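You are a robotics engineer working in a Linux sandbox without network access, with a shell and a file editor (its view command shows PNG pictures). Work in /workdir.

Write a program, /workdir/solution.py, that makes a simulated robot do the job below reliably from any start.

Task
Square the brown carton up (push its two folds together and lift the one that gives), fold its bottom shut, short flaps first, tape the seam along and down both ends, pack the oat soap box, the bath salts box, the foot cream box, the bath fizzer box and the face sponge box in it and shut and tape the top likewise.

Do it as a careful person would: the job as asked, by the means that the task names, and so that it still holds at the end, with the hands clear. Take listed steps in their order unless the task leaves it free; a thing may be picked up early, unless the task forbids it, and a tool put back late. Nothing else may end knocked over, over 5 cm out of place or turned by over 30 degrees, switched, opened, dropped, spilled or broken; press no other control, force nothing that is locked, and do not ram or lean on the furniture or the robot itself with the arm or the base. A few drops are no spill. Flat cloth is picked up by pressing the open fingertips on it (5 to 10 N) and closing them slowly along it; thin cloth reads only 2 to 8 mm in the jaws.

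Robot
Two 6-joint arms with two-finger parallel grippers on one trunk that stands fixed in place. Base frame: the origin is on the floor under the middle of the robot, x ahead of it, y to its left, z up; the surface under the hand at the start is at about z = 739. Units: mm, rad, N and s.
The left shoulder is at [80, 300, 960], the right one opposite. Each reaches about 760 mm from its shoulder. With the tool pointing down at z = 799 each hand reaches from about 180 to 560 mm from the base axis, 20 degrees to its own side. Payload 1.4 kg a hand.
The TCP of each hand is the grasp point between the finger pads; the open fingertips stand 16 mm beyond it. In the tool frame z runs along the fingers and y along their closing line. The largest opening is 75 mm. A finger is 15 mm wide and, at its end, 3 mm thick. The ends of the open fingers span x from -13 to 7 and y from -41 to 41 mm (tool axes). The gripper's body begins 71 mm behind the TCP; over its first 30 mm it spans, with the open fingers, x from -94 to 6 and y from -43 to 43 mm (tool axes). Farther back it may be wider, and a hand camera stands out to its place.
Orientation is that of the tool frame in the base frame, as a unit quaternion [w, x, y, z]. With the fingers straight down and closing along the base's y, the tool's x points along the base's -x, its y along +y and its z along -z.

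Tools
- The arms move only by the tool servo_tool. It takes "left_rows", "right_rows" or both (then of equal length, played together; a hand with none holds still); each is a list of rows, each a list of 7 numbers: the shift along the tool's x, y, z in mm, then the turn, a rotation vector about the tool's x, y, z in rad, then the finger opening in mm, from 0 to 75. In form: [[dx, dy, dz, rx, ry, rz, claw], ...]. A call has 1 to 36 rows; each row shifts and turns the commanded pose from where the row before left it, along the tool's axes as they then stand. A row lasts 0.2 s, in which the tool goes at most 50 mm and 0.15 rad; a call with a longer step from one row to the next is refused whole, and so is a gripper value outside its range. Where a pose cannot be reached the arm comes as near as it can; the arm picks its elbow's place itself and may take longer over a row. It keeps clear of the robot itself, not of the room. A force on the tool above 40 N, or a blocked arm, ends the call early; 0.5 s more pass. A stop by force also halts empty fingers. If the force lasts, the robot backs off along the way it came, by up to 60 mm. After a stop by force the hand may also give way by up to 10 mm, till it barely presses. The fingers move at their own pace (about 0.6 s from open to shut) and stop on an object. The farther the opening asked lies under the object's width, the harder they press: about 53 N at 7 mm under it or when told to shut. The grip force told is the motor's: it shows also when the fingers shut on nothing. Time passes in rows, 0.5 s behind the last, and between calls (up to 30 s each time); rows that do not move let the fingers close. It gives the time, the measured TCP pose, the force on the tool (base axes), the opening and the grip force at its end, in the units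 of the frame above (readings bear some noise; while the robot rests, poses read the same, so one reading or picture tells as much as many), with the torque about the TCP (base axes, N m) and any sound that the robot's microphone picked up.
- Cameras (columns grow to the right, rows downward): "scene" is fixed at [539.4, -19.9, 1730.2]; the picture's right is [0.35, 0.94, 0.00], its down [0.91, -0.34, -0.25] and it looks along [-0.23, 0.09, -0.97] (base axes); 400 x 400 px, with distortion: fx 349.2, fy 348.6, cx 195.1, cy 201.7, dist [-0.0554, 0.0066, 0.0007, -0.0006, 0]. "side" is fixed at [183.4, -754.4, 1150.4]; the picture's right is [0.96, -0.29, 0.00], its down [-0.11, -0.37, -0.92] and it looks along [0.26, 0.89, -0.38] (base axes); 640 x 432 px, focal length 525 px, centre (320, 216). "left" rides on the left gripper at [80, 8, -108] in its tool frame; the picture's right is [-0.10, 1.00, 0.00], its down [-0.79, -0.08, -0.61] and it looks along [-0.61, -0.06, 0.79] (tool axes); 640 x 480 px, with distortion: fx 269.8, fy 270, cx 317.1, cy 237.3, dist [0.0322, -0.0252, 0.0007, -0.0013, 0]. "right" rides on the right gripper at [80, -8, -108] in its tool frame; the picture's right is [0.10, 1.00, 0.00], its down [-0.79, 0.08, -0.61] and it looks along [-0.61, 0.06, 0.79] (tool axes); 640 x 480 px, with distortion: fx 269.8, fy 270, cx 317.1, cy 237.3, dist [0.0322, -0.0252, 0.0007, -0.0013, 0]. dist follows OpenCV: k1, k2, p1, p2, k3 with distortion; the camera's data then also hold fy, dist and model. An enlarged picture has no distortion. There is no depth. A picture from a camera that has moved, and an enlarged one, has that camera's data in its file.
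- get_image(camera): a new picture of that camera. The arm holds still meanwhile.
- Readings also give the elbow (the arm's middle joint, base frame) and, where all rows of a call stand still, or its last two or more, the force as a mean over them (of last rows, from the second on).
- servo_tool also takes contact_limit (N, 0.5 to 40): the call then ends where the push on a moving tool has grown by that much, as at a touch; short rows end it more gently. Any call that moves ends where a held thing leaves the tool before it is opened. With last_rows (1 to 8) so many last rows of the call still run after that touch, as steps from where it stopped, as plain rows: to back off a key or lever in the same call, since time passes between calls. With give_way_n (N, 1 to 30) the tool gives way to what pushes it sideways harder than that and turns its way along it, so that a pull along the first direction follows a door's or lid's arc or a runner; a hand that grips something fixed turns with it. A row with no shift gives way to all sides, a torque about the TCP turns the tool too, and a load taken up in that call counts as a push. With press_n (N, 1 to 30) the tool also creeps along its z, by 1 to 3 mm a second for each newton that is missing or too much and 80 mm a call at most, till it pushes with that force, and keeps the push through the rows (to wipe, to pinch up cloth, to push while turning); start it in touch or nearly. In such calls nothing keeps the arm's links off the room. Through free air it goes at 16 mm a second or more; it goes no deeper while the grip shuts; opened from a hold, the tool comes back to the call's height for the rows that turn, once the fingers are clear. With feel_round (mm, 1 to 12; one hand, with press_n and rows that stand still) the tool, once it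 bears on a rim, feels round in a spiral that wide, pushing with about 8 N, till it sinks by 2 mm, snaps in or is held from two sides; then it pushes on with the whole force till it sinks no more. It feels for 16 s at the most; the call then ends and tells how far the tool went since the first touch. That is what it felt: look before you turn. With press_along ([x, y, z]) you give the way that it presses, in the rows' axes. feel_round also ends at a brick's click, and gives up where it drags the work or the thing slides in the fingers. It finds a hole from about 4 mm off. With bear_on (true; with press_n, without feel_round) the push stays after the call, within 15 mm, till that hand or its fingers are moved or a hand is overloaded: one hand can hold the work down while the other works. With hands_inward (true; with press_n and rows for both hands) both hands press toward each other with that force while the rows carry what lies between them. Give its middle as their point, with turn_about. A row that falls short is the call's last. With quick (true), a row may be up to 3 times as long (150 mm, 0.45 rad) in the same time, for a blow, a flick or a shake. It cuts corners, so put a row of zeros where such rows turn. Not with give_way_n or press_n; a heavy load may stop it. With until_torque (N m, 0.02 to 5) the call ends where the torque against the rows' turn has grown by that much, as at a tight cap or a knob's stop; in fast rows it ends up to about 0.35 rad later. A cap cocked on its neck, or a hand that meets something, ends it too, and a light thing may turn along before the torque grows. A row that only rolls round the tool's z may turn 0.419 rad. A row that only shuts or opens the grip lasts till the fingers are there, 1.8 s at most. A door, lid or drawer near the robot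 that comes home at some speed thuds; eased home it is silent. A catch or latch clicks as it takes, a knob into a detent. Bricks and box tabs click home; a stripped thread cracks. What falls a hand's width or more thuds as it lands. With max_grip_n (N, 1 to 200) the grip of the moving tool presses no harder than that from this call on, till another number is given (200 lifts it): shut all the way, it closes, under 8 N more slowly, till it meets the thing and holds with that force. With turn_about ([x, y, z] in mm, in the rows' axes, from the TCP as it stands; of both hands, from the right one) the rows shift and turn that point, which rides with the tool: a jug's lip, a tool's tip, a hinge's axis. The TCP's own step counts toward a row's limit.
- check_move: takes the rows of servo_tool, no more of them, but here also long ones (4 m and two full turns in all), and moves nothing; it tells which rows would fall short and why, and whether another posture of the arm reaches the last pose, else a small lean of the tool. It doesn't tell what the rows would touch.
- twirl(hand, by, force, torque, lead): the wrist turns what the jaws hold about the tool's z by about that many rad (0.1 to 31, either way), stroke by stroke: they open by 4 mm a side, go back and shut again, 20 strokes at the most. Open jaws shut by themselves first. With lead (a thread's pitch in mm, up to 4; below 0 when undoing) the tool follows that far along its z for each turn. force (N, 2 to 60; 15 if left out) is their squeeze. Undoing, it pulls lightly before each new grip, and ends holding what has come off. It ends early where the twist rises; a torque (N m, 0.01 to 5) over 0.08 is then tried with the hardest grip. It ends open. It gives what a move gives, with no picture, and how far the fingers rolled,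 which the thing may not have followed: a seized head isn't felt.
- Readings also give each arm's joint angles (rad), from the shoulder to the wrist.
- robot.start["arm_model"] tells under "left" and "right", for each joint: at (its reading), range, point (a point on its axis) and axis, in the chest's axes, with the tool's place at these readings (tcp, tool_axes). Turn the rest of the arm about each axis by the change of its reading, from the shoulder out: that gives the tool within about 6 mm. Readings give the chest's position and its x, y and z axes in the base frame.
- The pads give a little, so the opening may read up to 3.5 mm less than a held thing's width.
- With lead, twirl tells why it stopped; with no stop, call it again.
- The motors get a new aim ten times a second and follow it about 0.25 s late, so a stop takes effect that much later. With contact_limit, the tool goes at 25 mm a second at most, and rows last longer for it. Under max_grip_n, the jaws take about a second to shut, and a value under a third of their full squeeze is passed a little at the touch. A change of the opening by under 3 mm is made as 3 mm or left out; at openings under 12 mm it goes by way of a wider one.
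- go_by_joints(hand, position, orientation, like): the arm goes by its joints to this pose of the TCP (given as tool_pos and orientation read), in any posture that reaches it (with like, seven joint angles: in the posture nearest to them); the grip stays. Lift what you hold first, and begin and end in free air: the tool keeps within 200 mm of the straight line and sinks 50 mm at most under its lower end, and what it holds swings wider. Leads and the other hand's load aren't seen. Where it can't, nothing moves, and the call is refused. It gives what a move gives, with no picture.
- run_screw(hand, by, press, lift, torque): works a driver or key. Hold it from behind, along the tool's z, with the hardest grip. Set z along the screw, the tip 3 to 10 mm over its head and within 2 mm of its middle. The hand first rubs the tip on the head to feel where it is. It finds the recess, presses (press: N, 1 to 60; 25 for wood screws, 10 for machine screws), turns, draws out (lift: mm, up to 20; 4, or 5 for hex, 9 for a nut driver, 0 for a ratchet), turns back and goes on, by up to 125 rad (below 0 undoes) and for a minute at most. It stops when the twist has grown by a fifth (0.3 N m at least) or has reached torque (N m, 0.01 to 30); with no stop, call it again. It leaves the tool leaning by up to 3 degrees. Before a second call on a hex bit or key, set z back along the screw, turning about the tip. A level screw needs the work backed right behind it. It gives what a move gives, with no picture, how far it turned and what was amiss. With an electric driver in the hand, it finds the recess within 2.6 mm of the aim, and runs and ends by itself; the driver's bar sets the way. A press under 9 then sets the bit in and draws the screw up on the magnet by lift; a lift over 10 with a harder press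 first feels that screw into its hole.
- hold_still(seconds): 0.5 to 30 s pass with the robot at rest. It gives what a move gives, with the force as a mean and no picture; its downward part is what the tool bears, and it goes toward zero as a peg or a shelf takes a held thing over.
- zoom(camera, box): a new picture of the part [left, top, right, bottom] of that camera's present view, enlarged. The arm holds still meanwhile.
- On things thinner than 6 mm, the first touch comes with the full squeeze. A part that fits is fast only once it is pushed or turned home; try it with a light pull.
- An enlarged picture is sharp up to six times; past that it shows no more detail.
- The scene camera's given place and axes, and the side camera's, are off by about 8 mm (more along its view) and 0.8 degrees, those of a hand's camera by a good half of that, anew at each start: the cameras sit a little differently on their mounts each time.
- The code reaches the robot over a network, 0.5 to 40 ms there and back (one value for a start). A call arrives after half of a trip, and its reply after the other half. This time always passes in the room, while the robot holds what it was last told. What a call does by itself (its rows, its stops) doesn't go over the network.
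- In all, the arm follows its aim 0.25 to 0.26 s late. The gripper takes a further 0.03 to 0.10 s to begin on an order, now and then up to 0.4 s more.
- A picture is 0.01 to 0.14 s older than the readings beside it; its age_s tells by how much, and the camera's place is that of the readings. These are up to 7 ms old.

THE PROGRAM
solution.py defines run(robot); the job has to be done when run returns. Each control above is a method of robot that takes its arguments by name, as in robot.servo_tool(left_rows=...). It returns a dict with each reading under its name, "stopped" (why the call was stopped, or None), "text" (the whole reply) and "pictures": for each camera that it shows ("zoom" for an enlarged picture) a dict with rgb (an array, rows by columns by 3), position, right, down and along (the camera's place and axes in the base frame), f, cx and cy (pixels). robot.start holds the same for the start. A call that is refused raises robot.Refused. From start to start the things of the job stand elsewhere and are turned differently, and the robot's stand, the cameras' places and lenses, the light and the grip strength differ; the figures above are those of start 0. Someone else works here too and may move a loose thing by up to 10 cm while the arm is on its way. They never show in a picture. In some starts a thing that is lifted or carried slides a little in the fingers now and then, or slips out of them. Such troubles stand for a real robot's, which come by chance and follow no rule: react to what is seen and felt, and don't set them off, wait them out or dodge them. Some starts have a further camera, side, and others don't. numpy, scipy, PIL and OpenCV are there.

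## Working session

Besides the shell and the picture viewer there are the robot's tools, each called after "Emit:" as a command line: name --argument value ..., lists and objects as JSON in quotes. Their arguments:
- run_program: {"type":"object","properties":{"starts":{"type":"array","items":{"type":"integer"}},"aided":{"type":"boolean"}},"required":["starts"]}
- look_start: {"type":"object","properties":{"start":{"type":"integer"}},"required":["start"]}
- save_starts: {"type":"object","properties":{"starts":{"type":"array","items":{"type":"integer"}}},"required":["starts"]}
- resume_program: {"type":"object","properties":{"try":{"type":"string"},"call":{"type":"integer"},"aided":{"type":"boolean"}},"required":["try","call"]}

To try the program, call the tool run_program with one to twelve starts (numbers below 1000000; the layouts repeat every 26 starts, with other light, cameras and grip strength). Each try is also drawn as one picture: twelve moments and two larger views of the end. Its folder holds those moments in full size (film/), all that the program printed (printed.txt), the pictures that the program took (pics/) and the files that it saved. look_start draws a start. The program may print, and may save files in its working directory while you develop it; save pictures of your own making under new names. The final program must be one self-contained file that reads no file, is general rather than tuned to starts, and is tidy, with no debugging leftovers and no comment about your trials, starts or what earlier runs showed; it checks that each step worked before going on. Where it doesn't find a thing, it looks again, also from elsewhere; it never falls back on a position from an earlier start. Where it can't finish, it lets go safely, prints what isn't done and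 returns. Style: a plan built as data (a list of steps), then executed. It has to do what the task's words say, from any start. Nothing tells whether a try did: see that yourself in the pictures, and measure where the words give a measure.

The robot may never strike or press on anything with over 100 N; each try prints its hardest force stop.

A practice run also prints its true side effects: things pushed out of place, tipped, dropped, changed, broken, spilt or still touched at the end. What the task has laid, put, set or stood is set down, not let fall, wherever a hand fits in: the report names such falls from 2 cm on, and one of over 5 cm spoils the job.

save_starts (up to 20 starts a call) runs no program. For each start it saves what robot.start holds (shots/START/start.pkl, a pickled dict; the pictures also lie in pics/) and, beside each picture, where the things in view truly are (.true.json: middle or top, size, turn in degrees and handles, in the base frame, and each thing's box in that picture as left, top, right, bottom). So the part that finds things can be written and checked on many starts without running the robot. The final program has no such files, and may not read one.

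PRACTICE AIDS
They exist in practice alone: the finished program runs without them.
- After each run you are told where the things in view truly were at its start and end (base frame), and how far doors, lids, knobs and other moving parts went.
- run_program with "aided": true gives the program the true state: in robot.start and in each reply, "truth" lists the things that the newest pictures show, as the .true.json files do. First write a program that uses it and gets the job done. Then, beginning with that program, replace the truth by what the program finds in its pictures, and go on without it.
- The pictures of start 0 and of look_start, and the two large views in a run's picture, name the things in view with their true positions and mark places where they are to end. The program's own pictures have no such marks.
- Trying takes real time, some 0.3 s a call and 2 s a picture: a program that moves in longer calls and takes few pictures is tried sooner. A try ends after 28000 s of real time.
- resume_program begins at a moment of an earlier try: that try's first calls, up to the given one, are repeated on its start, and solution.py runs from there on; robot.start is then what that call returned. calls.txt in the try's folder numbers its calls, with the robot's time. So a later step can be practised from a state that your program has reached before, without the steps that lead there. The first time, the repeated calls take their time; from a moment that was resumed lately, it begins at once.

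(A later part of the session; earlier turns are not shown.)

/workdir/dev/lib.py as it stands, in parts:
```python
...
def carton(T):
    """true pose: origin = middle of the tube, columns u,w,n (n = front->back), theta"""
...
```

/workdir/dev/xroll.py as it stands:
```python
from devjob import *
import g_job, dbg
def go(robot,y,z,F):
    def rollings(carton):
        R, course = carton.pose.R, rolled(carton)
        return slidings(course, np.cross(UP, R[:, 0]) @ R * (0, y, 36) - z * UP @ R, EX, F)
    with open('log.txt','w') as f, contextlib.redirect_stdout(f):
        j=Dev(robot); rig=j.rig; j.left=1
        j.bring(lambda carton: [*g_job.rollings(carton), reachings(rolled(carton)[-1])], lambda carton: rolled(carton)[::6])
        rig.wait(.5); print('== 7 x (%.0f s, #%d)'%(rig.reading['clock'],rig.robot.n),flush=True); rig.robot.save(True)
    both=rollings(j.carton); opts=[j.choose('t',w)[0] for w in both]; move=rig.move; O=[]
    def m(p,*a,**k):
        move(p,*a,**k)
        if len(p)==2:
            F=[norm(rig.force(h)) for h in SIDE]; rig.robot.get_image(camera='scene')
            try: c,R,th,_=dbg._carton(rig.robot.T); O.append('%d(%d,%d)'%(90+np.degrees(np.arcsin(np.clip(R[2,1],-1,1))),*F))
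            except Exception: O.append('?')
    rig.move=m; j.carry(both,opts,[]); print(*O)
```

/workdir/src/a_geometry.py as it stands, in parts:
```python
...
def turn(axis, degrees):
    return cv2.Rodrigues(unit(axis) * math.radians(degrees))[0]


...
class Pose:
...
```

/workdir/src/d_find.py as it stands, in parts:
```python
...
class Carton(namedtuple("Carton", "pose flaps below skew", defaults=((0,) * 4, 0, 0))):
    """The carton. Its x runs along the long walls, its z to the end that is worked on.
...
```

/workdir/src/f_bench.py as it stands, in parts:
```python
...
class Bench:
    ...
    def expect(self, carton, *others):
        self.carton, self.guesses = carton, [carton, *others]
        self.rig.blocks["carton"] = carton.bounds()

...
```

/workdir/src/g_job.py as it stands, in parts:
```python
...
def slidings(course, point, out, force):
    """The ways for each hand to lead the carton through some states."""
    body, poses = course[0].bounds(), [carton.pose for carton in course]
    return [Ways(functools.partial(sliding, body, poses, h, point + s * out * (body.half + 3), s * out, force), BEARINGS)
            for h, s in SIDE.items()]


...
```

```bash
cd /workdir && cat dev/devjob.py; cat src/f_bench.py
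```

```text
import sys,traceback,contextlib; sys.path.insert(0,'/workdir/dev')
from dbg import *
from g_job import *
def short(o):
    if isinstance(o,Pose): return '%d,%d/%d'%(*o.p[:2],heading(o.R[:,0]))
    if isinstance(o,(tuple,list)): return '('+' '.join(short(x) for x in o)+')'
    if isinstance(o,np.ndarray): return str(o[:,2].round(1)) if o.ndim==2 else str(o.round())
    return '%.3g'%o if isinstance(o,float) else str(o)
def compare(s,what,f):
    T=s.rig.robot.T; I=lambda v:','.join('%d'%round(x) for x in v)
    if not f: return 'NOTHING '+I(100*np.array(s.supports if what=='carton' else []))
    P=getattr(f,'pose',f); o='%s az%d'%(I(P.p[:2]),heading(P.R[:,0]))+(' sk%.1f f%s q%s'%(f.skew,I(f.flaps),I(100*np.array(s.supports))) if what=='carton' else '')
    try:
        if what=='carton':
            c=true_carton(T,1 if f.below else -1); return o+' | err %s a%.1f sk%.1f f%s'%(I(P.p-c.pose.p),wrap(heading(P.R[:,0])-heading(c.pose.R[:,0])),c.skew,I(np.nan_to_num(c.flaps,nan=-99)))
        if what=='tape gun': t=T['red tape gun']; return o+' | err %s a%.1f'%(I(P@(-233,33,0)-t['handles'][0]),wrap(heading(P.R[:,0])-t['yaw']))
        t=T['brown carton' if 'flat' in what else what]; return o+' | err %s a%.1f'%(I(P@(-75*('flat' in what),0,0)-t['centre']),wrap(heading(P.R[:,0])-t['yaw'],90))
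    except Exception: return o
class Dev(Job):
    def __init__(s,robot):
        spy=Spy(robot); old=spy.saved()
        if old: s.__dict__.update(old); s.rig.robot=spy; s.rig.reading=spy.start; s.rig.sounds=[]; s.__dict__.setdefault('packed',{}); s.__dict__.setdefault('guesses',[s.carton]); s.rig.blocks.pop('gun',0) and s.mark('tape gun',s.gun)
        else:
            Job.__init__(s,spy); s.rig.cams={c:dict(p,rgb=np.zeros(np.shape(p['rgb'])[:2]+(1,),np.uint8)) for c,p in spy.start['pictures'].items() if c=='side'}
        def keep():
            s.rig.reading={k:v for k,v in s.rig.reading.items() if k!='pictures'}; return s.__dict__
        spy.keep=keep; s.t0=time.time()
        if DRY: robot.rig=s.rig; robot.job=s
    def note(s,what,ease=None,option=None,views=None,**k):
        if ease is not None or option is not None: print(' ',what,'' if ease is None else '%.2f'%ease,short(option),'cpu%d'%(time.time()-s.t0) if DRY else '',flush=True)
        if 'failed' in k:
            if not DRY:
                print('  tips',*[s.carton.top.inverse()@(s.rig.pose(h)@TIP) for h in SIDE if s.carton],[f.lineno for f in traceback.extract_tb(sys.exc_info()[2]) if 'g_job' in f.filename]); snap(s.rig,'#%d'%s.rig.robot.n,SIDE,s.carton and s.carton.pose.p)
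                views=[s.eyes.look('scene',s.carton and s.carton.pose.p),*map(s.eyes.look,SIDE)]
            s.left-=1
            if not s.left: raise Stop()
        if DRY: return
        if 'snap' in k: snap(s.rig,'#%d %s'%(s.rig.robot.n,what),[h for h,a in s.rig.arms.items() if a.aim.grip<70],k['snap'])
        if 'inside' in k:
            T=s.rig.robot.T; s.seenT={**getattr(s,'seenT',{}),**T}
            try: c=true_carton(T,1).pose
            except Exception: c=s.carton.pose+vec(-2,0,-1)
            print('   in:',*['%s %s %d'%(n.split()[1],(c.inverse()@T[n]['centre']).round().astype(int),wrap(T[n].get('yaw',0)-heading(c.R[:,0]),180)) for n in GIFTS if n in T and norm(c.p-T[n]['centre'])<120])
        if 'found' in k: print('   saw',what,compare(s,what,k['found']),flush=True)
        if views:
            with open('views.pkl','ab') as f: pickle.dump((what,views,s.rig.robot.T,s.carton,s.height,s.rig.blocks,{h:s.rig.pose(h) for h in SIDE}),f)
    def do(s,first=0,last=None,tries=4):
        first=first or s.rig.robot.step
        if last and last<0: last=first-last
        for k,step in list(enumerate(PLAN))[first:last]:
            s.rig.wait(.5); print('== %d %s (%.0f s, #%d)'%(k,' '.join(step.goal.split()[:4]),s.rig.reading['clock'],s.rig.robot.n),flush=True); s.rig.robot.save(True); s.left=tries
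            if not s.attempt(step): print('GIVEN UP'); break
        if last is None: s.attempt(Step('clear',Job.let_go))
        Y=getattr(s.rig,'syncs',[]); print('  syncs',len(Y),*['%s%s%d>%d'%(h,'*'*a,x,y) for h,a,x,y in Y if abs(x-y)>4])
        s.rig.wait(.5); s.rig.robot.save(True)
class Stop(Exception): pass
def logged(robot,*a):
    with open('log.txt','w') as f, contextlib.redirect_stdout(f):
        try: Dev(robot).do(*a)
        except Stop: print('STOPPED')
        except Exception: print('CRASH',traceback.format_exc()[-500:].replace('\n','|'))
    L=open('log.txt').read().splitlines(); k=''
    for l in L:
        if l.startswith('=='): k=l.split()[1]
        elif l and l[0] not in ' #': print('[%s]'%k,l if 'CRASH' in l else l.split(': ',1)[-1][:70])
    print('last step',k)
from e_paths import *

# ---------------------------------------------------------------- what is on the table

SURVEY = [(-0.03, 0.13, 2.53, -0.35, 1.13, 1.62), (-0.01, 0.46, 1.95, 0.53, 0.68, 1.43),
          (1.0, 0.56, 0.96, 1.33, 1.82, 1.69), (0.84, 0.83, 0.83, 1.18, 1.72, -0.83),
          (0.89, -0.08, 2.62, 0, 2.41, -1.8), (0.24, 0.25, 1.26, 1.36, 1.21, -1.45)]
EASY = 0.25
MOVES = vec(*itertools.product(range(-270, 181, 30), range(-240, 241, 40), range(-88, 89, 8)))
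NUDGES = vec(*itertools.product((0, 15, -15), (0, 10, -10, 20, -20), (0, 4, -4)))
Ways = namedtuple("Ways", "make options load", defaults=(NO_LOAD,))
Ways.__doc__ = "The paths make(*option) that would do a thing, with this load in the right hand."


def ways(make, *choices, load=NO_LOAD):
    return Ways(make, list(itertools.product(*choices)), load)


def together(left, right, match=lambda a, b: True):
    options = [pair for pair in itertools.product(left.options, right.options) if match(*pair)]
    return Ways(lambda a, b: {**left.make(*a), **right.make(*b)}, options)


def inside(block, area):
    """How far a block keeps from the edges of the one that it stands on."""
    at = area.pose.inverse() @ block.pose
    return (area.half - np.abs(at.p) - np.abs(at.R) @ block.half)[:2].min()


class Bench:
    """Keeps track of the things on the table, and chooses places and paths among them."""

    def __init__(self, robot):
        self.rig = Rig(robot)
        self.eyes = Eyes(self.rig)
        self.table = self.height = self.carton = self.gun = self.gun_home = None
        self.guesses, self.chosen, self.packed = [], [], {}

    def note(self, *what, **how):  # DEV
        pass  # DEV

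    def survey(self):
        rig, eyes, height = self.rig, self.eyes, 739
        rig.blocks = {"table": Block(Pose((900, 0, 750)), vec(750, 1200, 80)),
                      "leaflet": Block(Pose((800, 0, 850)), vec(240, 900, 400)),
                      "wall": Block(Pose((400, 580, 1000)), vec(900, 200, 900))}
        rig.park("right", "left")
        views = [eyes.look("scene", vec(520, y, height), 560) for y in (-330, 0, 330)]
        more = []
        for h, target in (("left", vec(470, 330, height)), ("right", vec(430, -520, height))):
            for q in SURVEY:
                rig.travel(h, Aim(tool_pose(h, q), 75))
                more.append(eyes.look(h))
            eyes.peer(h, target, 390)
            views.append(eyes.look(h))
            rig.park(h)
            views.append(eyes.look(h))
        self.height = eyes.calibrate(views + more, height)
        self.note("survey", views=views + more)  # DEV
        self.table = table = find_table(views + more, self.height)
        rig.blocks = {"table": table, "leaflet": find_leaflet(views, table),
                      "wall": Block(table.pose @ Pose((0, table.half[1] + 200, 0)), vec(1500, 200, 1500))}
        self.take_inventory(views)

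    def take_inventory(self, views):
        blocks, table = self.rig.blocks, self.table
        self.gun = table.pose @ Pose(table.half * (0, -0.8, 1))
        self.see_gun(views)
        self.gun_home = self.gun
        blocks["tape tray"] = find_tray(views, (170, 335, 12), self.gun @ Pose((-140, 50, -29)))
        spots = [spot(views, name, table, 22, 30, self.screens()) for name in GIFTS]
        places = [place for place, amount in spots if amount > 0.3]
        middle = np.median(places or [table.pose @ (table.half * (-0.5, 0.6, 1)) + 22 * UP], 0)
        close = self.eyes.watch(middle, hands=["left"])
        blocks["gift tray"] = tray = find_tray(views + close, (190, 280, 12), Pose(middle - 16 * UP))
        for name in GIFTS:
            blocks[name] = Block(tray.pose, GIFTS[name] / 2)
            self.see_gift(name, views + close)
        x, y, _ = (tray.pose.p + self.gun @ HANDLE) / 2
        self.guesses = [lying(level(x, y, self.height + 7, heading(self.gun @ HUB - tray.pose.p)), 0)]
        self.see_carton(views)

    def trays(self):
        return [block for name, block in self.rig.blocks.items() if name.endswith("tray")]

    def screens(self):
        return [block for name, block in self.rig.blocks.items()
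                if name in ("leaflet", "tape gun", "handle", "carton")]

    def seek(self, what, find, place, views):
        """Find a thing in the given views, else in new ones of its place and of those beside it."""
        places = [place + y * self.table.pose.R[:, 1] for y in (0, 130, -130)]
        others = (outlook(at) for at in places for outlook in (self.eyes.watch, self.eyes.overlook))
        for views in itertools.chain([views] if views else [], others):
            found = find(views, NEAR) or find(views, FAR)
            self.note(what, views=views, found=found)  # DEV
            if found:
                return found
        raise Failed("the %s is not to be seen" % what)

    def see_gun(self, views=None):
        def find(views, reach):
            return find_gun(views, self.table, self.gun if self.gun_home and reach == NEAR else None)
        self.mark("tape gun", self.seek("tape gun", find, self.gun @ HUB, views))

    def see_gift(self, name, views=None):
        blocks = self.rig.blocks
        x, y, _ = place = blocks[name].pose.p
        sizes = [np.roll(2 * blocks[name].half, k) for k in range(1 if views else 3)]

        def find(views, reach):
            area = self.table if reach == FAR else Block(Pose((x, y, self.height)), vec(60, 60, 0))
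            return find_gift(views, area, name, sizes, blocks["gift tray"], self.screens())
        blocks[name] = self.seek(name, find, place, views)

    def see(self, name, views=None):
        """Find the tape gun or a box again; gives its pose."""
        if name in GIFTS:
            self.see_gift(name, views)
        else:
            self.see_gun(views)
        return self.place(name)

    def place(self, name):
        return self.rig.blocks[name].pose if name in GIFTS else self.gun

    def mark(self, name, pose):
        blocks = self.rig.blocks
        if name in GIFTS:
            blocks[name] = blocks[name]._replace(pose=pose)
        else:
            self.gun = pose
            blocks.update(gun_blocks(pose))

    def see_packed(self, name, box, views):
        """Note where a box lies in the carton's frame, if its edges show near where it should."""
        frame, walls = self.carton.pose, self.carton.panels()[:8]
        pose, support = Tracer(views, None, walls).locate(solid(2 * box.half), frame @ box.pose, 24, range(-12, 13, 4), 4)
        self.note(name, views=views, found=pose, option=support)  # DEV
        if support < 0.45:
            raise Failed("the %s does not show in the carton" % name)
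        self.packed[name] = box._replace(pose=frame.inverse() @ pose)
        self.rig.blocks.pop(name, None)

    def see_lost(self, name):
        """Look for a box in the carton, and else beside it."""
        carton, sizes = self.carton, [np.roll(GIFTS[name], k) for k in range(3)]
        self.eyes.peer(PACKER, carton.pose.p, 380, (0, 25))
        views = [self.eyes.look(PACKER), *self.eyes.watch(carton.pose.p)]
        floor = Block(carton.pose @ Pose((FLOOR + self.base(name) - 7) * UP), vec(100, 65, 0))
        box = find_gift(views, floor, name, sizes, None, carton.panels()[:8])
        self.note(name, views=views, found=box)  # DEV
        if box:
            self.packed[name] = box._replace(pose=carton.pose.inverse() @ box.pose)
            self.rig.blocks.pop(name, None)
        else:
            self.see_gift(name)

    def base(self, name):
        """How high over the carton's floor a box is to rest."""
        under = self.packed.get(SLOTS[name].under)
        return 2 * under.half[2] if under else 0

    def see_load(self, hand, pivot=ZERO, swing=6):
        """Measure how a load has shifted in the fingers, and swung about a point of the tool's frame."""
        arm, tool = self.rig.arms[hand], self.rig.pose(hand)
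        name, view = arm.load.names[0], self.eyes.look(hand)
        view.free[:] = np.inf
        half = self.rig.blocks[name].half

        def held(x):
            return tool @ Pose(pivot + x[:3], turn(EY, x[3])) @ Pose(-pivot) @ arm.load.grasp.inverse()

        if name in GIFTS:
            x = Tracer([view], name).refine(lambda x: [Block(held(x), half)], (7, 1, 2, swing))
        else:
            x = fit_reel(view, held, (7, 1.5, 0, swing))
        arm.load = load(name, half, held(x * (1, 0, 1, 1)).inverse() @ tool)
        self.note("load", option=tuple(x.round(1)), views=[view])  # DEV
        return norm(x[:3])

    def see_carton(self, views=None):
        """Find the carton in whichever of the guessed states fits best."""
        def find(views, reach):
            tracer = Tracer(views)
            for yaw in (0, 90, -90, 180) if reach == FAR and self.guesses[0].below else [0]:
                fits = [find_carton(tracer, guess.moved((0, 0, yaw)), reach) for guess in self.guesses]
                carton, support = max(fits, key=lambda fit: fit[1])
                self.supports = [fit[1] for fit in fits]  # DEV
                if support > 0.48:
                    return carton.at(carton.pose) if yaw else carton
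        self.expect(self.seek("carton", find, self.guesses[0].pose.p, views))

    def expect(self, carton, *others):
        self.carton, self.guesses = carton, [carton, *others]
        self.rig.blocks["carton"] = carton.bounds()

    def rate(self, ways, ignore=(), **limits):
        """The ease of the best of some ways, its option and its paths."""
        arm = self.rig.arms["right"]
        held, arm.load = arm.load, ways.load
        best = self.rig.best(ways.make, ways.options, ("carton", "other arm", *ignore), **limits)
        arm.load = held
        return best

    def choose(self, purpose, ways, ignore=(), enough=EASY + 0.1, least=-0.15):
        """The option and the paths of the best of some ways."""
        ease, option, paths = self.rate(ways, ignore, least=least, enough=enough)
        self.note(purpose, ease=ease, option=option)  # DEV
        if not paths:
            raise Failed("the arms have no room for " + purpose)
        self.chosen = [option]
        return option, paths

    def room(self, block, own=("carton",), overhang=0):
        """How far a block on the table is from its edge, from other things and from a hand at the gun."""
        points = stretches([block]).mean(1)
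        balls = np.column_stack([points, np.zeros(len(points))])
        others = [Block(b.pose, b.half + {"leaflet": 0, "handle": (20, 20, 60)}.get(name, 60 * UP))
                  for name, b in self.rig.blocks.items() if name not in ("table", *own)]
        return min(inside(block, self.table) + overhang, *(block_gap(balls, other) for other in others + ROBOT_BLOCKS))

    def spots(self, name, half, wish):
        """The free poses on its tray and on the table for a thing's foot, those near a wish first."""
        tray, table = "gift tray" if name in GIFTS else "tape tray", self.table
        block = self.rig.blocks[tray]
        places = [(block.pose @ Pose((x, y, 1)), tray) for x in (0, -28, 28) for y in range(-110, 111, 22)]
        places += [(table.pose @ Pose(table.half * (-1, 0, 1) + (x, y, 0)), None)
                   for x in range(75, 400, 45) for y in range(-520, 521, 26)]
        for place, under in sorted(places, key=lambda spot: norm((spot[0].p - wish)[:2]) + 150 * (not spot[1]))[:180]:
            for yaw in range(0, 360, 15 if name in GIFTS else 5):
                foot = Block(place @ level(*half * UP, yaw), half)
                if (not under or inside(foot, block) > 20) and self.room(foot, (name, "handle", under)) > 25:
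                    yield foot.pose

    def station(self, carton, needs, space=lambda carton: [carton]):
        """A place near a carton's with room for space(carton), where needs(carton) can be done."""
        def cost(move):
            return 0.08 * move.any() + norm(move * (1, 1, 2)) / 3000 + max(0, 410 - carton.pose.p[0] - move[0]) / 1500

        overhang = 45 if carton.below else 0 if carton.is_upright else 55
        best, chosen, found = -0.4, ZERO, carton
        between = MOVES + self.rig.random.uniform(0.3, 0.7, 3) * (30, 40, 8)
        for moves in (MOVES, NUDGES, between, NUDGES):
            if moves is between and best + cost(chosen) > 0.14:
                break
            for move in sorted(moves + chosen * (moves is NUDGES), key=cost):
                least = best + cost(move)
                if least >= EASY:
                    break
                moved = carton.moved(move)
                room = min(self.room(state.bounds(), overhang=overhang) for state in space(moved))
                ease = min(EASY, (room + 8 * carton.is_flat) / 80)
                for need in needs(carton.at(moved.pose)) if ease > least else ():
                    ease = min(ease, self.rate(need, ["table"], enough=ease, least=least)[0])
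                    if ease <= least:
                        break
                if ease > least:
                    best, chosen, found = ease - cost(move), move, moved
        self.note("station", ease=best, option=(*found.pose.p[:2], heading(found.pose.R[:, 0]), apart(found.pose, carton.pose)))  # DEV
        return found
```

```bash
cd /workdir && python3 - <<'E'
s=open('dev/xroll.py').read()
s=s.replace("j.left=1\n","j.left=1\n        if not j.carton.below: j.expect(Carton(j.carton.pose @ Pose(ZERO, turn(EX, 180)), below=90, skew=-j.carton.skew))\n")
open('dev/xroll.py','w').write(s)
E
cat solution.py
```

```text
import sys; sys.path.insert(0,'/workdir/dev')
from xroll import *
def run(robot): go(robot,48,14,8)
```

Emit:
resume_program --try "108_start87" --call 385 --aided true

```text
start 87: the program ran to its end; ended at 892 s after 52 calls; force stops 0; side effects: none; picture: runs/110_start87/film.png
truly, at the start (base frame, mm): oat soap box middle [556.0, 3.0, 768.0], turned 43.0 degrees; brown carton inside top [468.0, -195.0, 824.0], turned -116.0 degrees; bath salts box middle [493.0, 68.0, 771.0], turned 48.0 degrees; foot cream box middle [593.0, 105.0, 768.0], turned -43.0 degrees; bath fizzer box middle [682.0, 129.0, 772.0], turned -49.0 degrees; face sponge box middle [617.0, 191.0, 767.0], turned -40.0 degrees; brown carton back bottom flap middle [363.0, -311.0, 756.0], turned to 0.0 degrees (shut 90.0, open 0.0); brown carton front bottom flap middle [428.0, -176.0, 747.0], turned to 0.0 degrees (shut 90.0, open 0.0); brown carton left bottom flap middle [447.0, -146.0, 753.0], turned to 0.0 degrees (shut 90.0, open 0.0); brown carton right bottom flap middle [351.0, -344.0, 749.0], turned to -0.0 degrees (shut 90.0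, open 0.0); brown carton back wall middle [443.0, -349.0, 756.0], turned to 178.0 degrees (shut 90.0, open 0.0); brown carton left wall middle [524.0, -183.0, 753.0], turned to 2.0 degrees (shut 90.0, open 0.0); brown carton right wall middle [428.0, -381.0, 749.0], turned to 2.0 degrees (shut 90.0, open 0.0); gift tray middle [583.0, 95.0, 752.0], turned -45.0 degrees; brown carton back top flap middle [523.0, -388.0, 756.0], turned to 0.0 degrees (shut 90.0, open 0.0); brown carton front top flap middle [588.0, -253.0, 747.0], turned to 0.0 degrees (shut 90.0, open 0.0)
truly, at the end (base frame, mm): brown carton middle [632.0, -201.0, 901.0], turned -86.0 degrees; oat soap box middle [560.0, 9.0, 768.0], turned 45.0 degrees; brown carton inside top [676.0, -199.0, 824.0], turned -86.0 degrees; bath salts box middle [493.0, 68.0, 771.0], turned 48.0 degrees; foot cream box middle [593.0, 105.0, 768.0], turned -43.0 degrees; bath fizzer box middle [682.0, 130.0, 772.0], turned -49.0 degrees; face sponge box middle [617.0, 192.0, 767.0], turned -40.0 degrees; brown carton left wall middle [625.0, -90.0, 824.0], turned to 89.9 degrees (shut 90.0, open 0.0); brown carton right wall middle [639.0, -313.0, 824.0], turned to 89.9 degrees (shut 90.0, open 0.0); brown carton right top flap middle [554.0, -319.0, 824.0], turned to 0.0 degrees (shut 90.0, open 0.0); brown carton left top flap middle [540.0, -95.0, 824.0], turned to -0.0 degrees (shut 90.0, open 0.0); brown carton left bottom flap middle [674.0, -125.0, 824.0], turned to 89.9 degrees (shut 90.0, open 0.0); brown carton right bottom flap middle [683.0, -272.0, 824.0], turned to 89.9 degrees (shut 90.0, open 0.0); brown carton front top flap middle [543.0, -207.0, 900.0], turned to 0.4 degrees (shut 90.0, open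 0.0); brown carton front bottom flap middle [682.0, -198.0, 862.0], turned to 90.2 degrees (shut 90.0, open 0.0); carton leaflet middle [814.0, -380.0, 878.0], turned -95.0 degrees
truly, parts that move: brown carton back bottom flap turns from 90 (shut) to 0 (open) degrees: 0 at the start, 0 to 90.3 on the way, 90.3 at the end; brown carton front bottom flap turns from 90 (shut) to 0 (open) degrees: 0 at the start, 0 to 90.3 on the way, 90.2 at the end; brown carton left bottom flap turns from 90 (shut) to 0 (open) degrees: 0 at the start, 0 to 90 on the way, 89.9 at the end; brown carton right bottom flap turns from 90 (shut) to 0 (open) degrees: -0 at the start, -0 to 90 on the way, 89.9 at the end; brown carton back wall turns from 90 (shut) to 0 (open) degrees: 178 at the start, 90.1 to 178 on the way, 90.1 at the end; brown carton left wall turns from 90 (shut) to 0 (open) degrees: 2 at the start, 2 to 89.9 on the way, 89.9 at the end; brown carton right wall turns from 90 (shut) to 0 (open) degrees: 2 at the start, 2 to 89.9 on the way, 89.9 at the end; brown carton back top flap turns from 90 (shut) to 0 (open) degrees: 0 at the start, 0 to 1 on the way, 1 at the end
  t 0.40 (65 36 0) 
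  t 0.34 (65 36 180) 
  lags  (-1,0/0,0 0,0/0,0 0,5/2,-3 0,7/2,-4 1,5/3,-6 1,6/0,-6 0,5/0,-8 0,6/0,-8 3,8/0,-7 0,8/0,-8) 
0(0,1) 0(0,2) 0(1,1) 0(7,4) 11(5,6) 26(6,6) 39(7,5) 56(6,6) 78(6,6) 90(6,6) 89(1,2)
```

```bash
cd /workdir && python3 - <<'E'
s=open('dev/xroll.py').read()
s=s.replace("def go(robot,y,z,F):","def go(robot,y,z,F,lift=0):")
s=s.replace("        return slidings(course,","        course=[c._replace(pose=c.pose+lift*t*UP) for c,t in zip(course,(0,.7,1,1,1,.7,0))]\n        return slidings(course,")
open('dev/xroll.py','w').write(s)
E
sed -i 's/48,14,8/48,14,8,15/' solution.py; grep -n hold_still runs/110_start87/calls.txt | tail -3; cat runs/110_start87/log.txt | cut -c1-100 | tail -2;  echo 110_start87 >> resumes.txt
```

```text
302:302 703.1 s hold_still
385:385 827.3 s hold_still
409:409 866.7 s hold_still
  station 0.25 (431 -210 92.1 0) 
== 7 x (867 s, #24)
```

Emit:
resume_program --try "110_start87" --call 409 --aided true

```text
start 87: the program ran to its end; ended at 894 s after 29 calls; force stops 0; side effects: none; picture: runs/111_start87/film.png
truly, at the start (base frame, mm): oat soap box middle [556.0, 3.0, 768.0], turned 43.0 degrees; brown carton inside top [468.0, -195.0, 824.0], turned -116.0 degrees; bath salts box middle [493.0, 68.0, 771.0], turned 48.0 degrees; foot cream box middle [593.0, 105.0, 768.0], turned -43.0 degrees; bath fizzer box middle [682.0, 129.0, 772.0], turned -49.0 degrees; face sponge box middle [617.0, 191.0, 767.0], turned -40.0 degrees; brown carton back bottom flap middle [363.0, -311.0, 756.0], turned to 0.0 degrees (shut 90.0, open 0.0); brown carton front bottom flap middle [428.0, -176.0, 747.0], turned to 0.0 degrees (shut 90.0, open 0.0); brown carton left bottom flap middle [447.0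, -146.0, 753.0], turned to 0.0 degrees (shut 90.0, open 0.0); brown carton right bottom flap middle [351.0, -344.0, 749.0], turned to -0.0 degrees (shut 90.0, open 0.0); brown carton back wall middle [443.0, -349.0, 756.0], turned to 178.0 degrees (shut 90.0, open 0.0); brown carton left wall middle [524.0, -183.0, 753.0], turned to 2.0 degrees (shut 90.0, open 0.0); brown carton right wall middle [428.0, -381.0, 749.0], turned to 2.0 degrees (shut 90.0, open 0.0); gift tray middle [583.0, 95.0, 752.0], turned -45.0 degrees; brown carton back top flap middle [523.0, -388.0, 756.0], turned to 0.0 degrees (shut 90.0, open 0.0); brown carton front top flap middle [588.0, -253.0, 747.0], turned to 0.0 degrees (shut 90.0, open 0.0)
truly, at the end (base frame, mm): brown carton middle [632.0, -203.0, 901.0], turned -86.0 degrees; oat soap box middle [560.0, 9.0, 768.0], turned 45.0 degrees; brown carton inside top [677.0, -200.0, 824.0], turned -86.0 degrees; bath salts box middle [493.0, 68.0, 771.0], turned 48.0 degrees; foot cream box middle [593.0, 105.0, 768.0], turned -43.0 degrees; bath fizzer box middle [682.0, 130.0, 772.0], turned -49.0 degrees; face sponge box middle [617.0, 192.0, 767.0], turned -40.0 degrees; brown carton left wall middle [625.0, -91.0, 824.0], turned to 89.9 degrees (shut 90.0, open 0.0); brown carton right wall middle [639.0, -314.0, 824.0], turned to 89.9 degrees (shut 90.0, open 0.0); brown carton right top flap middle [555.0, -320.0, 824.0], turned to 0.0 degrees (shut 90.0, open 0.0); brown carton left top flap middle [540.0, -97.0, 824.0], turned to -0.0 degrees (shut 90.0, open 0.0); brown carton left bottom flap middle [674.0, -126.0, 824.0], turned to 89.9 degrees (shut 90.0, open 0.0); brown carton right bottom flap middle [684.0, -273.0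, 824.0], turned to 89.9 degrees (shut 90.0, open 0.0); brown carton front top flap middle [543.0, -209.0, 900.0], turned to 0.4 degrees (shut 90.0, open 0.0); brown carton front bottom flap middle [683.0, -199.0, 862.0], turned to 90.2 degrees (shut 90.0, open 0.0); carton leaflet middle [814.0, -380.0, 878.0], turned -95.0 degrees
truly, parts that move: brown carton back bottom flap turns from 90 (shut) to 0 (open) degrees: 0 at the start, 0 to 90.3 on the way, 90.3 at the end; brown carton front bottom flap turns from 90 (shut) to 0 (open) degrees: 0 at the start, 0 to 90.3 on the way, 90.2 at the end; brown carton left bottom flap turns from 90 (shut) to 0 (open) degrees: 0 at the start, 0 to 90 on the way, 89.9 at the end; brown carton right bottom flap turns from 90 (shut) to 0 (open) degrees: -0 at the start, -0 to 90 on the way, 89.9 at the end; brown carton back wall turns from 90 (shut) to 0 (open) degrees: 178 at the start, 90.1 to 178 on the way, 90.1 at the end; brown carton left wall turns from 90 (shut) to 0 (open) degrees: 2 at the start, 2 to 89.9 on the way, 89.9 at the end; brown carton right wall turns from 90 (shut) to 0 (open) degrees: 2 at the start, 2 to 89.9 on the way, 89.9 at the end; brown carton back top flap turns from 90 (shut) to 0 (open) degrees: 0 at the start, 0 to 1 on the way, 1 at the end
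  t 0.40 (65 36 0) 
  t 0.34 (65 36 180) 
  lags  (-1,0/0,0 0,0/0,0 1,5/2,-3 1,7/1,-4 0,4/3,-8 1,5/1,-7 1,7/1,-6 0,6/1,-7 0,6/-1,-9 0,9/-2,-7) 
0(1,0) 0(1,0) 0(1,1) 0(8,7) 16(7,7) 45(6,4) 52(6,6) 55(9,5) 67(7,5) 90(6,6) 90(3,1)
```

```bash
cd /workdir && sed -i 's/48,14,8,15/54,26,7,15/' solution.py
```

```text
(no output)
```

Emit:
resume_program --try "110_start87" --call 409 --aided true

```text
start 87: the program ran to its end; ended at 894 s after 29 calls; force stops 0; side effects: none; picture: runs/112_start87/film.png
truly, at the start (base frame, mm): oat soap box middle [556.0, 3.0, 768.0], turned 43.0 degrees; brown carton inside top [468.0, -195.0, 824.0], turned -116.0 degrees; bath salts box middle [493.0, 68.0, 771.0], turned 48.0 degrees; foot cream box middle [593.0, 105.0, 768.0], turned -43.0 degrees; bath fizzer box middle [682.0, 129.0, 772.0], turned -49.0 degrees; face sponge box middle [617.0, 191.0, 767.0], turned -40.0 degrees; brown carton back bottom flap middle [363.0, -311.0, 756.0], turned to 0.0 degrees (shut 90.0, open 0.0); brown carton front bottom flap middle [428.0, -176.0, 747.0], turned to 0.0 degrees (shut 90.0, open 0.0); brown carton left bottom flap middle [447.0, -146.0, 753.0], turned to 0.0 degrees (shut 90.0, open 0.0); brown carton right bottom flap middle [351.0, -344.0, 749.0], turned to -0.0 degrees (shut 90.0, open 0.0); brown carton back wall middle [443.0, -349.0, 756.0], turned to 178.0 degrees (shut 90.0, open 0.0); brown carton left wall middle [524.0, -183.0, 753.0], turned to 2.0 degrees (shut 90.0, open 0.0); brown carton right wall middle [428.0, -381.0, 749.0], turned to 2.0 degrees (shut 90.0, open 0.0); gift tray middle [583.0, 95.0, 752.0], turned -45.0 degrees; brown carton back top flap middle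 [523.0, -388.0, 756.0], turned to 0.0 degrees (shut 90.0, open 0.0); brown carton front top flap middle [588.0, -253.0, 747.0], turned to 0.0 degrees (shut 90.0, open 0.0)
truly, at the end (base frame, mm): brown carton middle [728.0, -214.0, 797.0], turned -96.0 degrees; oat soap box middle [560.0, 9.0, 768.0], turned 45.0 degrees; brown carton inside top [651.0, -205.0, 753.0], turned -96.0 degrees; bath salts box middle [493.0, 68.0, 771.0], turned 48.0 degrees; foot cream box middle [593.0, 105.0, 768.0], turned -43.0 degrees; bath fizzer box middle [682.0, 130.0, 772.0], turned -49.0 degrees; face sponge box middle [617.0, 192.0, 767.0], turned -40.0 degrees; brown carton right top flap middle [639.0, -317.0, 882.0], turned to 0.1 degrees (shut 90.0, open 0.0); brown carton left top flap middle [663.0, -94.0, 882.0], turned to -0.1 degrees (shut 90.0, open 0.0); brown carton right wall middle [639.0, -317.0, 797.0], turned to 89.9 degrees (shut 90.0, open 0.0); brown carton back top flap middle [576.0, -197.0, 886.0], turned to 1.0 degrees (shut 90.0, open 0.0); brown carton left wall middle [663.0, -94.0, 797.0], turned to 89.9 degrees (shut 90.0, open 0.0); brown carton back wall middle [575.0, -197.0, 797.0], turned to 90.1 degrees (shut 90.0, open 0.0); brown carton front top flap middle [728.0, -214.0, 886.0], turned to 0.2 degrees (shut 90.0, open 0.0); brown carton right bottom flap middle [643.0, -279.0, 751.0], turned to 89.9 degrees (shut 90.0, open 0.0); brown carton left bottom flap middle [659.0, -132.0, 751.0], turned to 89.9 degrees (shut 90.0, open 0.0)
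truly, parts that move: brown carton back bottom flap turns from 90 (shut) to 0 (open) degrees: 0 at the start, 0 to 90.3 on the way, 90.3 at the end; brown carton front bottom flap turns from 90 (shut) to 0 (open) degrees: 0 at the start, 0 to 90.2 on the way, 90.2 at the end; brown carton left bottom flap turns from 90 (shut) to 0 (open) degrees: 0 at the start, 0 to 90 on the way, 89.9 at the end; brown carton right bottom flap turns from 90 (shut) to 0 (open) degrees: -0 at the start, -0 to 90 on the way, 89.9 at the end; brown carton back wall turns from 90 (shut) to 0 (open) degrees: 178 at the start, 90.1 to 178 on the way, 90.1 at the end; brown carton left wall turns from 90 (shut) to 0 (open) degrees: 2 at the start, 2 to 89.9 on the way, 89.9 at the end; brown carton right wall turns from 90 (shut) to 0 (open) degrees: 2 at the start, 2 to 89.9 on the way, 89.9 at the end; brown carton back top flap turns from 90 (shut) to 0 (open) degrees: 0 at the start, 0 to 1 on the way, 1 at the end
  t 0.46 (65 36 0) 
  t 0.33 (65 36 180) 
  lags  (0,-1/0,0 0,0/0,0 1,5/1,-3 1,7/1,-4 0,4/3,-7 2,5/0,-6 1,5/1,-7 2,6/1,-7 0,7/1,-7 -7,8/-5,-7) 
0(0,0) 0(1,2) 0(2,1) 0(6,6) 17(6,5) 41(6,5) 119(4,5) 118(7,4) 117(5,5) 133(6,5) 179(1,4)
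```

```bash
cd /workdir && sed -i 's/54,26,7,15/50,14,12,-6/' solution.py
```

```text
(no output)
```

Emit:
resume_program --try "110_start87" --call 409 --aided true

```text
start 87: the program ran to its end; ended at 894 s after 29 calls; force stops 0; side effects: none; picture: runs/113_start87/film.png
truly, at the start (base frame, mm): oat soap box middle [556.0, 3.0, 768.0], turned 43.0 degrees; brown carton inside top [468.0, -195.0, 824.0], turned -116.0 degrees; bath salts box middle [493.0, 68.0, 771.0], turned 48.0 degrees; foot cream box middle [593.0, 105.0, 768.0], turned -43.0 degrees; bath fizzer box middle [682.0, 129.0, 772.0], turned -49.0 degrees; face sponge box middle [617.0, 191.0, 767.0], turned -40.0 degrees; brown carton back bottom flap middle [363.0, -311.0, 756.0], turned to 0.0 degrees (shut 90.0, open 0.0); brown carton front bottom flap middle [428.0, -176.0, 747.0], turned to 0.0 degrees (shut 90.0, open 0.0); brown carton left bottom flap middle [447.0, -146.0, 753.0], turned to 0.0 degrees (shut 90.0, open 0.0); brown carton right bottom flap middle [351.0, -344.0, 749.0], turned to -0.0 degrees (shut 90.0, open 0.0); brown carton back wall middle [443.0, -349.0, 756.0], turned to 178.0 degrees (shut 90.0, open 0.0); brown carton left wall middle [524.0, -183.0, 753.0], turned to 2.0 degrees (shut 90.0, open 0.0); brown carton right wall middle [428.0, -381.0, 749.0], turned to 2.0 degrees (shut 90.0, open 0.0); gift tray middle [583.0, 95.0, 752.0], turned -45.0 degrees; brown carton back top flap middle [523.0, -388.0, 756.0], turned to 0.0 degrees (shut 90.0, open 0.0); brown carton front top flap middle [588.0, -253.0, 747.0], turned to 0.0 degrees (shut 90.0, open 0.0)
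truly, at the end (base frame, mm): brown carton middle [575.0, -199.0, 872.0], turned -92.0 degrees; oat soap box middle [560.0, 9.0, 768.0], turned 45.0 degrees; brown carton inside top [652.0, -202.0, 916.0], turned -92.0 degrees; bath salts box middle [493.0, 68.0, 771.0], turned 48.0 degrees; foot cream box middle [593.0, 105.0, 768.0], turned -43.0 degrees; bath fizzer box middle [682.0, 130.0, 772.0], turned -49.0 degrees; face sponge box middle [617.0, 192.0, 767.0], turned -40.0 degrees; brown carton right wall middle [648.0, -314.0, 872.0], turned to 89.9 degrees (shut 90.0, open 0.0); brown carton left wall middle [656.0, -90.0, 872.0], turned to 89.9 degrees (shut 90.0, open 0.0); brown carton right bottom flap middle [650.0, -275.0, 918.0], turned to 89.9 degrees (shut 90.0, open 0.0); brown carton left bottom flap middle [654.0, -128.0, 918.0], turned to 89.9 degrees (shut 90.0, open 0.0); brown carton right top flap middle [648.0, -314.0, 787.0], turned to 0.1 degrees (shut 90.0, open 0.0); brown carton left top flap middle [656.0, -90.0, 787.0], turned to -0.0 degrees (shut 90.0, open 0.0); brown carton front bottom flap middle [613.0, -200.0, 922.0], turned to 90.2 degrees (shut 90.0, open 0.0); brown carton back bottom flap middle [691.0, -203.0, 922.0], turned to 90.2 degrees (shut 90.0, open 0.0); brown carton front top flap middle [576.0, -199.0, 783.0], turned to 0.9 degrees (shut 90.0, open 0.0)
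truly, parts that move: brown carton back bottom flap turns from 90 (shut) to 0 (open) degrees: 0 at the start, 0 to 90.3 on the way, 90.2 at the end; brown carton front bottom flap turns from 90 (shut) to 0 (open) degrees: 0 at the start, 0 to 90.2 on the way, 90.2 at the end; brown carton left bottom flap turns from 90 (shut) to 0 (open) degrees: 0 at the start, 0 to 90 on the way, 89.9 at the end; brown carton right bottom flap turns from 90 (shut) to 0 (open) degrees: -0 at the start, -0 to 90 on the way, 89.9 at the end; brown carton back wall turns from 90 (shut) to 0 (open) degrees: 178 at the start, 178 to 178 on the way, 178 at the end; brown carton left wall turns from 90 (shut) to 0 (open) degrees: 2 at the start, 2 to 89.9 on the way, 89.9 at the end; brown carton right wall turns from 90 (shut) to 0 (open) degrees: 2 at the start, 2 to 89.9 on the way, 89.9 at the end; brown carton back top flap turns from 90 (shut) to 0 (open) degrees: 0 at the start, 0 to 0 on the way, 0 at the end
  t 0.40 (65 36 0) 
  t 0.34 (65 36 180) 
  lags  (0,0/0,0 0,0/0,0 0,5/2,-3 0,8/3,-6 2,6/2,-8 0,5/3,-10 2,10/0,-7 0,7/1,-10 -1,10/-1,-8 -2,10/0,-9) 
0(0,0) 0(1,2) 0(1,0) 0(11,9) 9(11,10) 20(9,8) 22(10,10) 24(11,9) 23(11,9) 10(10,11) 0(2,1)
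```

```bash
cd /workdir && sed -i 's/50,14,12,-6/55,8,6,12/' solution.py
```

```text
(no output)
```

Emit:
resume_program --try "110_start87" --call 409 --aided true

```text
start 87: the program ran to its end; ended at 893 s after 28 calls; force stops 0; side effects: none; picture: runs/114_start87/film.png
truly, at the start (base frame, mm): oat soap box middle [556.0, 3.0, 768.0], turned 43.0 degrees; brown carton inside top [468.0, -195.0, 824.0], turned -116.0 degrees; bath salts box middle [493.0, 68.0, 771.0], turned 48.0 degrees; foot cream box middle [593.0, 105.0, 768.0], turned -43.0 degrees; bath fizzer box middle [682.0, 129.0, 772.0], turned -49.0 degrees; face sponge box middle [617.0, 191.0, 767.0], turned -40.0 degrees; brown carton back bottom flap middle [363.0, -311.0, 756.0], turned to 0.0 degrees (shut 90.0, open 0.0); brown carton front bottom flap middle [428.0, -176.0, 747.0], turned to 0.0 degrees (shut 90.0, open 0.0); brown carton left bottom flap middle [447.0, -146.0, 753.0], turned to 0.0 degrees (shut 90.0, open 0.0); brown carton right bottom flap middle [351.0, -344.0, 749.0], turned to -0.0 degrees (shut 90.0, open 0.0); brown carton back wall middle [443.0, -349.0, 756.0], turned to 178.0 degrees (shut 90.0, open 0.0); brown carton left wall middle [524.0, -183.0, 753.0], turned to 2.0 degrees (shut 90.0, open 0.0); brown carton right wall middle [428.0, -381.0, 749.0], turned to 2.0 degrees (shut 90.0, open 0.0); gift tray middle [583.0, 95.0, 752.0], turned -45.0 degrees; brown carton back top flap middle [523.0, -388.0, 756.0], turned to 0.0 degrees (shut 90.0, open 0.0); brown carton front top flap middle [588.0, -253.0, 747.0], turned to 0.0 degrees (shut 90.0, open 0.0)
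truly, at the end (base frame, mm): brown carton middle [632.0, -204.0, 901.0], turned -88.0 degrees; oat soap box middle [560.0, 9.0, 768.0], turned 45.0 degrees; brown carton inside top [677.0, -203.0, 824.0], turned -88.0 degrees; bath salts box middle [493.0, 68.0, 771.0], turned 48.0 degrees; foot cream box middle [593.0, 105.0, 768.0], turned -43.0 degrees; bath fizzer box middle [682.0, 130.0, 772.0], turned -49.0 degrees; face sponge box middle [617.0, 192.0, 767.0], turned -40.0 degrees; brown carton left wall middle [628.0, -92.0, 824.0], turned to 89.9 degrees (shut 90.0, open 0.0); brown carton right wall middle [636.0, -316.0, 824.0], turned to 89.9 degrees (shut 90.0, open 0.0); brown carton right top flap middle [551.0, -319.0, 824.0], turned to 0.0 degrees (shut 90.0, open 0.0); brown carton left top flap middle [543.0, -95.0, 824.0], turned to -0.0 degrees (shut 90.0, open 0.0); brown carton right bottom flap middle [681.0, -276.0, 824.0], turned to 89.9 degrees (shut 90.0, open 0.0); brown carton left bottom flap middle [676.0, -129.0, 824.0], turned to 89.9 degrees (shut 90.0, open 0.0); brown carton front top flap middle [543.0, -207.0, 900.0], turned to 0.4 degrees (shut 90.0, open 0.0); brown carton front bottom flap middle [682.0, -203.0, 862.0], turned to 90.2 degrees (shut 90.0, open 0.0); carton leaflet middle [814.0, -380.0, 878.0], turned -95.0 degrees
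truly, parts that move: brown carton back bottom flap turns from 90 (shut) to 0 (open) degrees: 0 at the start, 0 to 90.3 on the way, 90.2 at the end; brown carton front bottom flap turns from 90 (shut) to 0 (open) degrees: 0 at the start, 0 to 90.2 on the way, 90.2 at the end; brown carton left bottom flap turns from 90 (shut) to 0 (open) degrees: 0 at the start, 0 to 90 on the way, 89.9 at the end; brown carton right bottom flap turns from 90 (shut) to 0 (open) degrees: -0 at the start, -0 to 90 on the way, 89.9 at the end; brown carton back wall turns from 90 (shut) to 0 (open) degrees: 178 at the start, 90.1 to 178 on the way, 90.1 at the end; brown carton left wall turns from 90 (shut) to 0 (open) degrees: 2 at the start, 2 to 89.9 on the way, 89.9 at the end; brown carton right wall turns from 90 (shut) to 0 (open) degrees: 2 at the start, 2 to 89.9 on the way, 89.9 at the end; brown carton back top flap turns from 90 (shut) to 0 (open) degrees: 0 at the start, 0 to 0 on the way, 0 at the end
  t 0.36 (65 36 0) 
  t 0.33 (65 36 180) 
  lags  (-1,0/0,0 0,-1/0,0 0,5/3,-3 0,6/1,-4 0,4/2,-6 2,5/0,-5 2,5/1,-7 0,6/1,-7 0,7/0,-7 0,9/-2,-6) 
0(0,1) 0(0,1) 0(1,1) 0(6,5) 15(5,5) 36(4,3) 92(5,3) 92(5,5) 90(6,4) 90(6,4) 90(1,1)
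```

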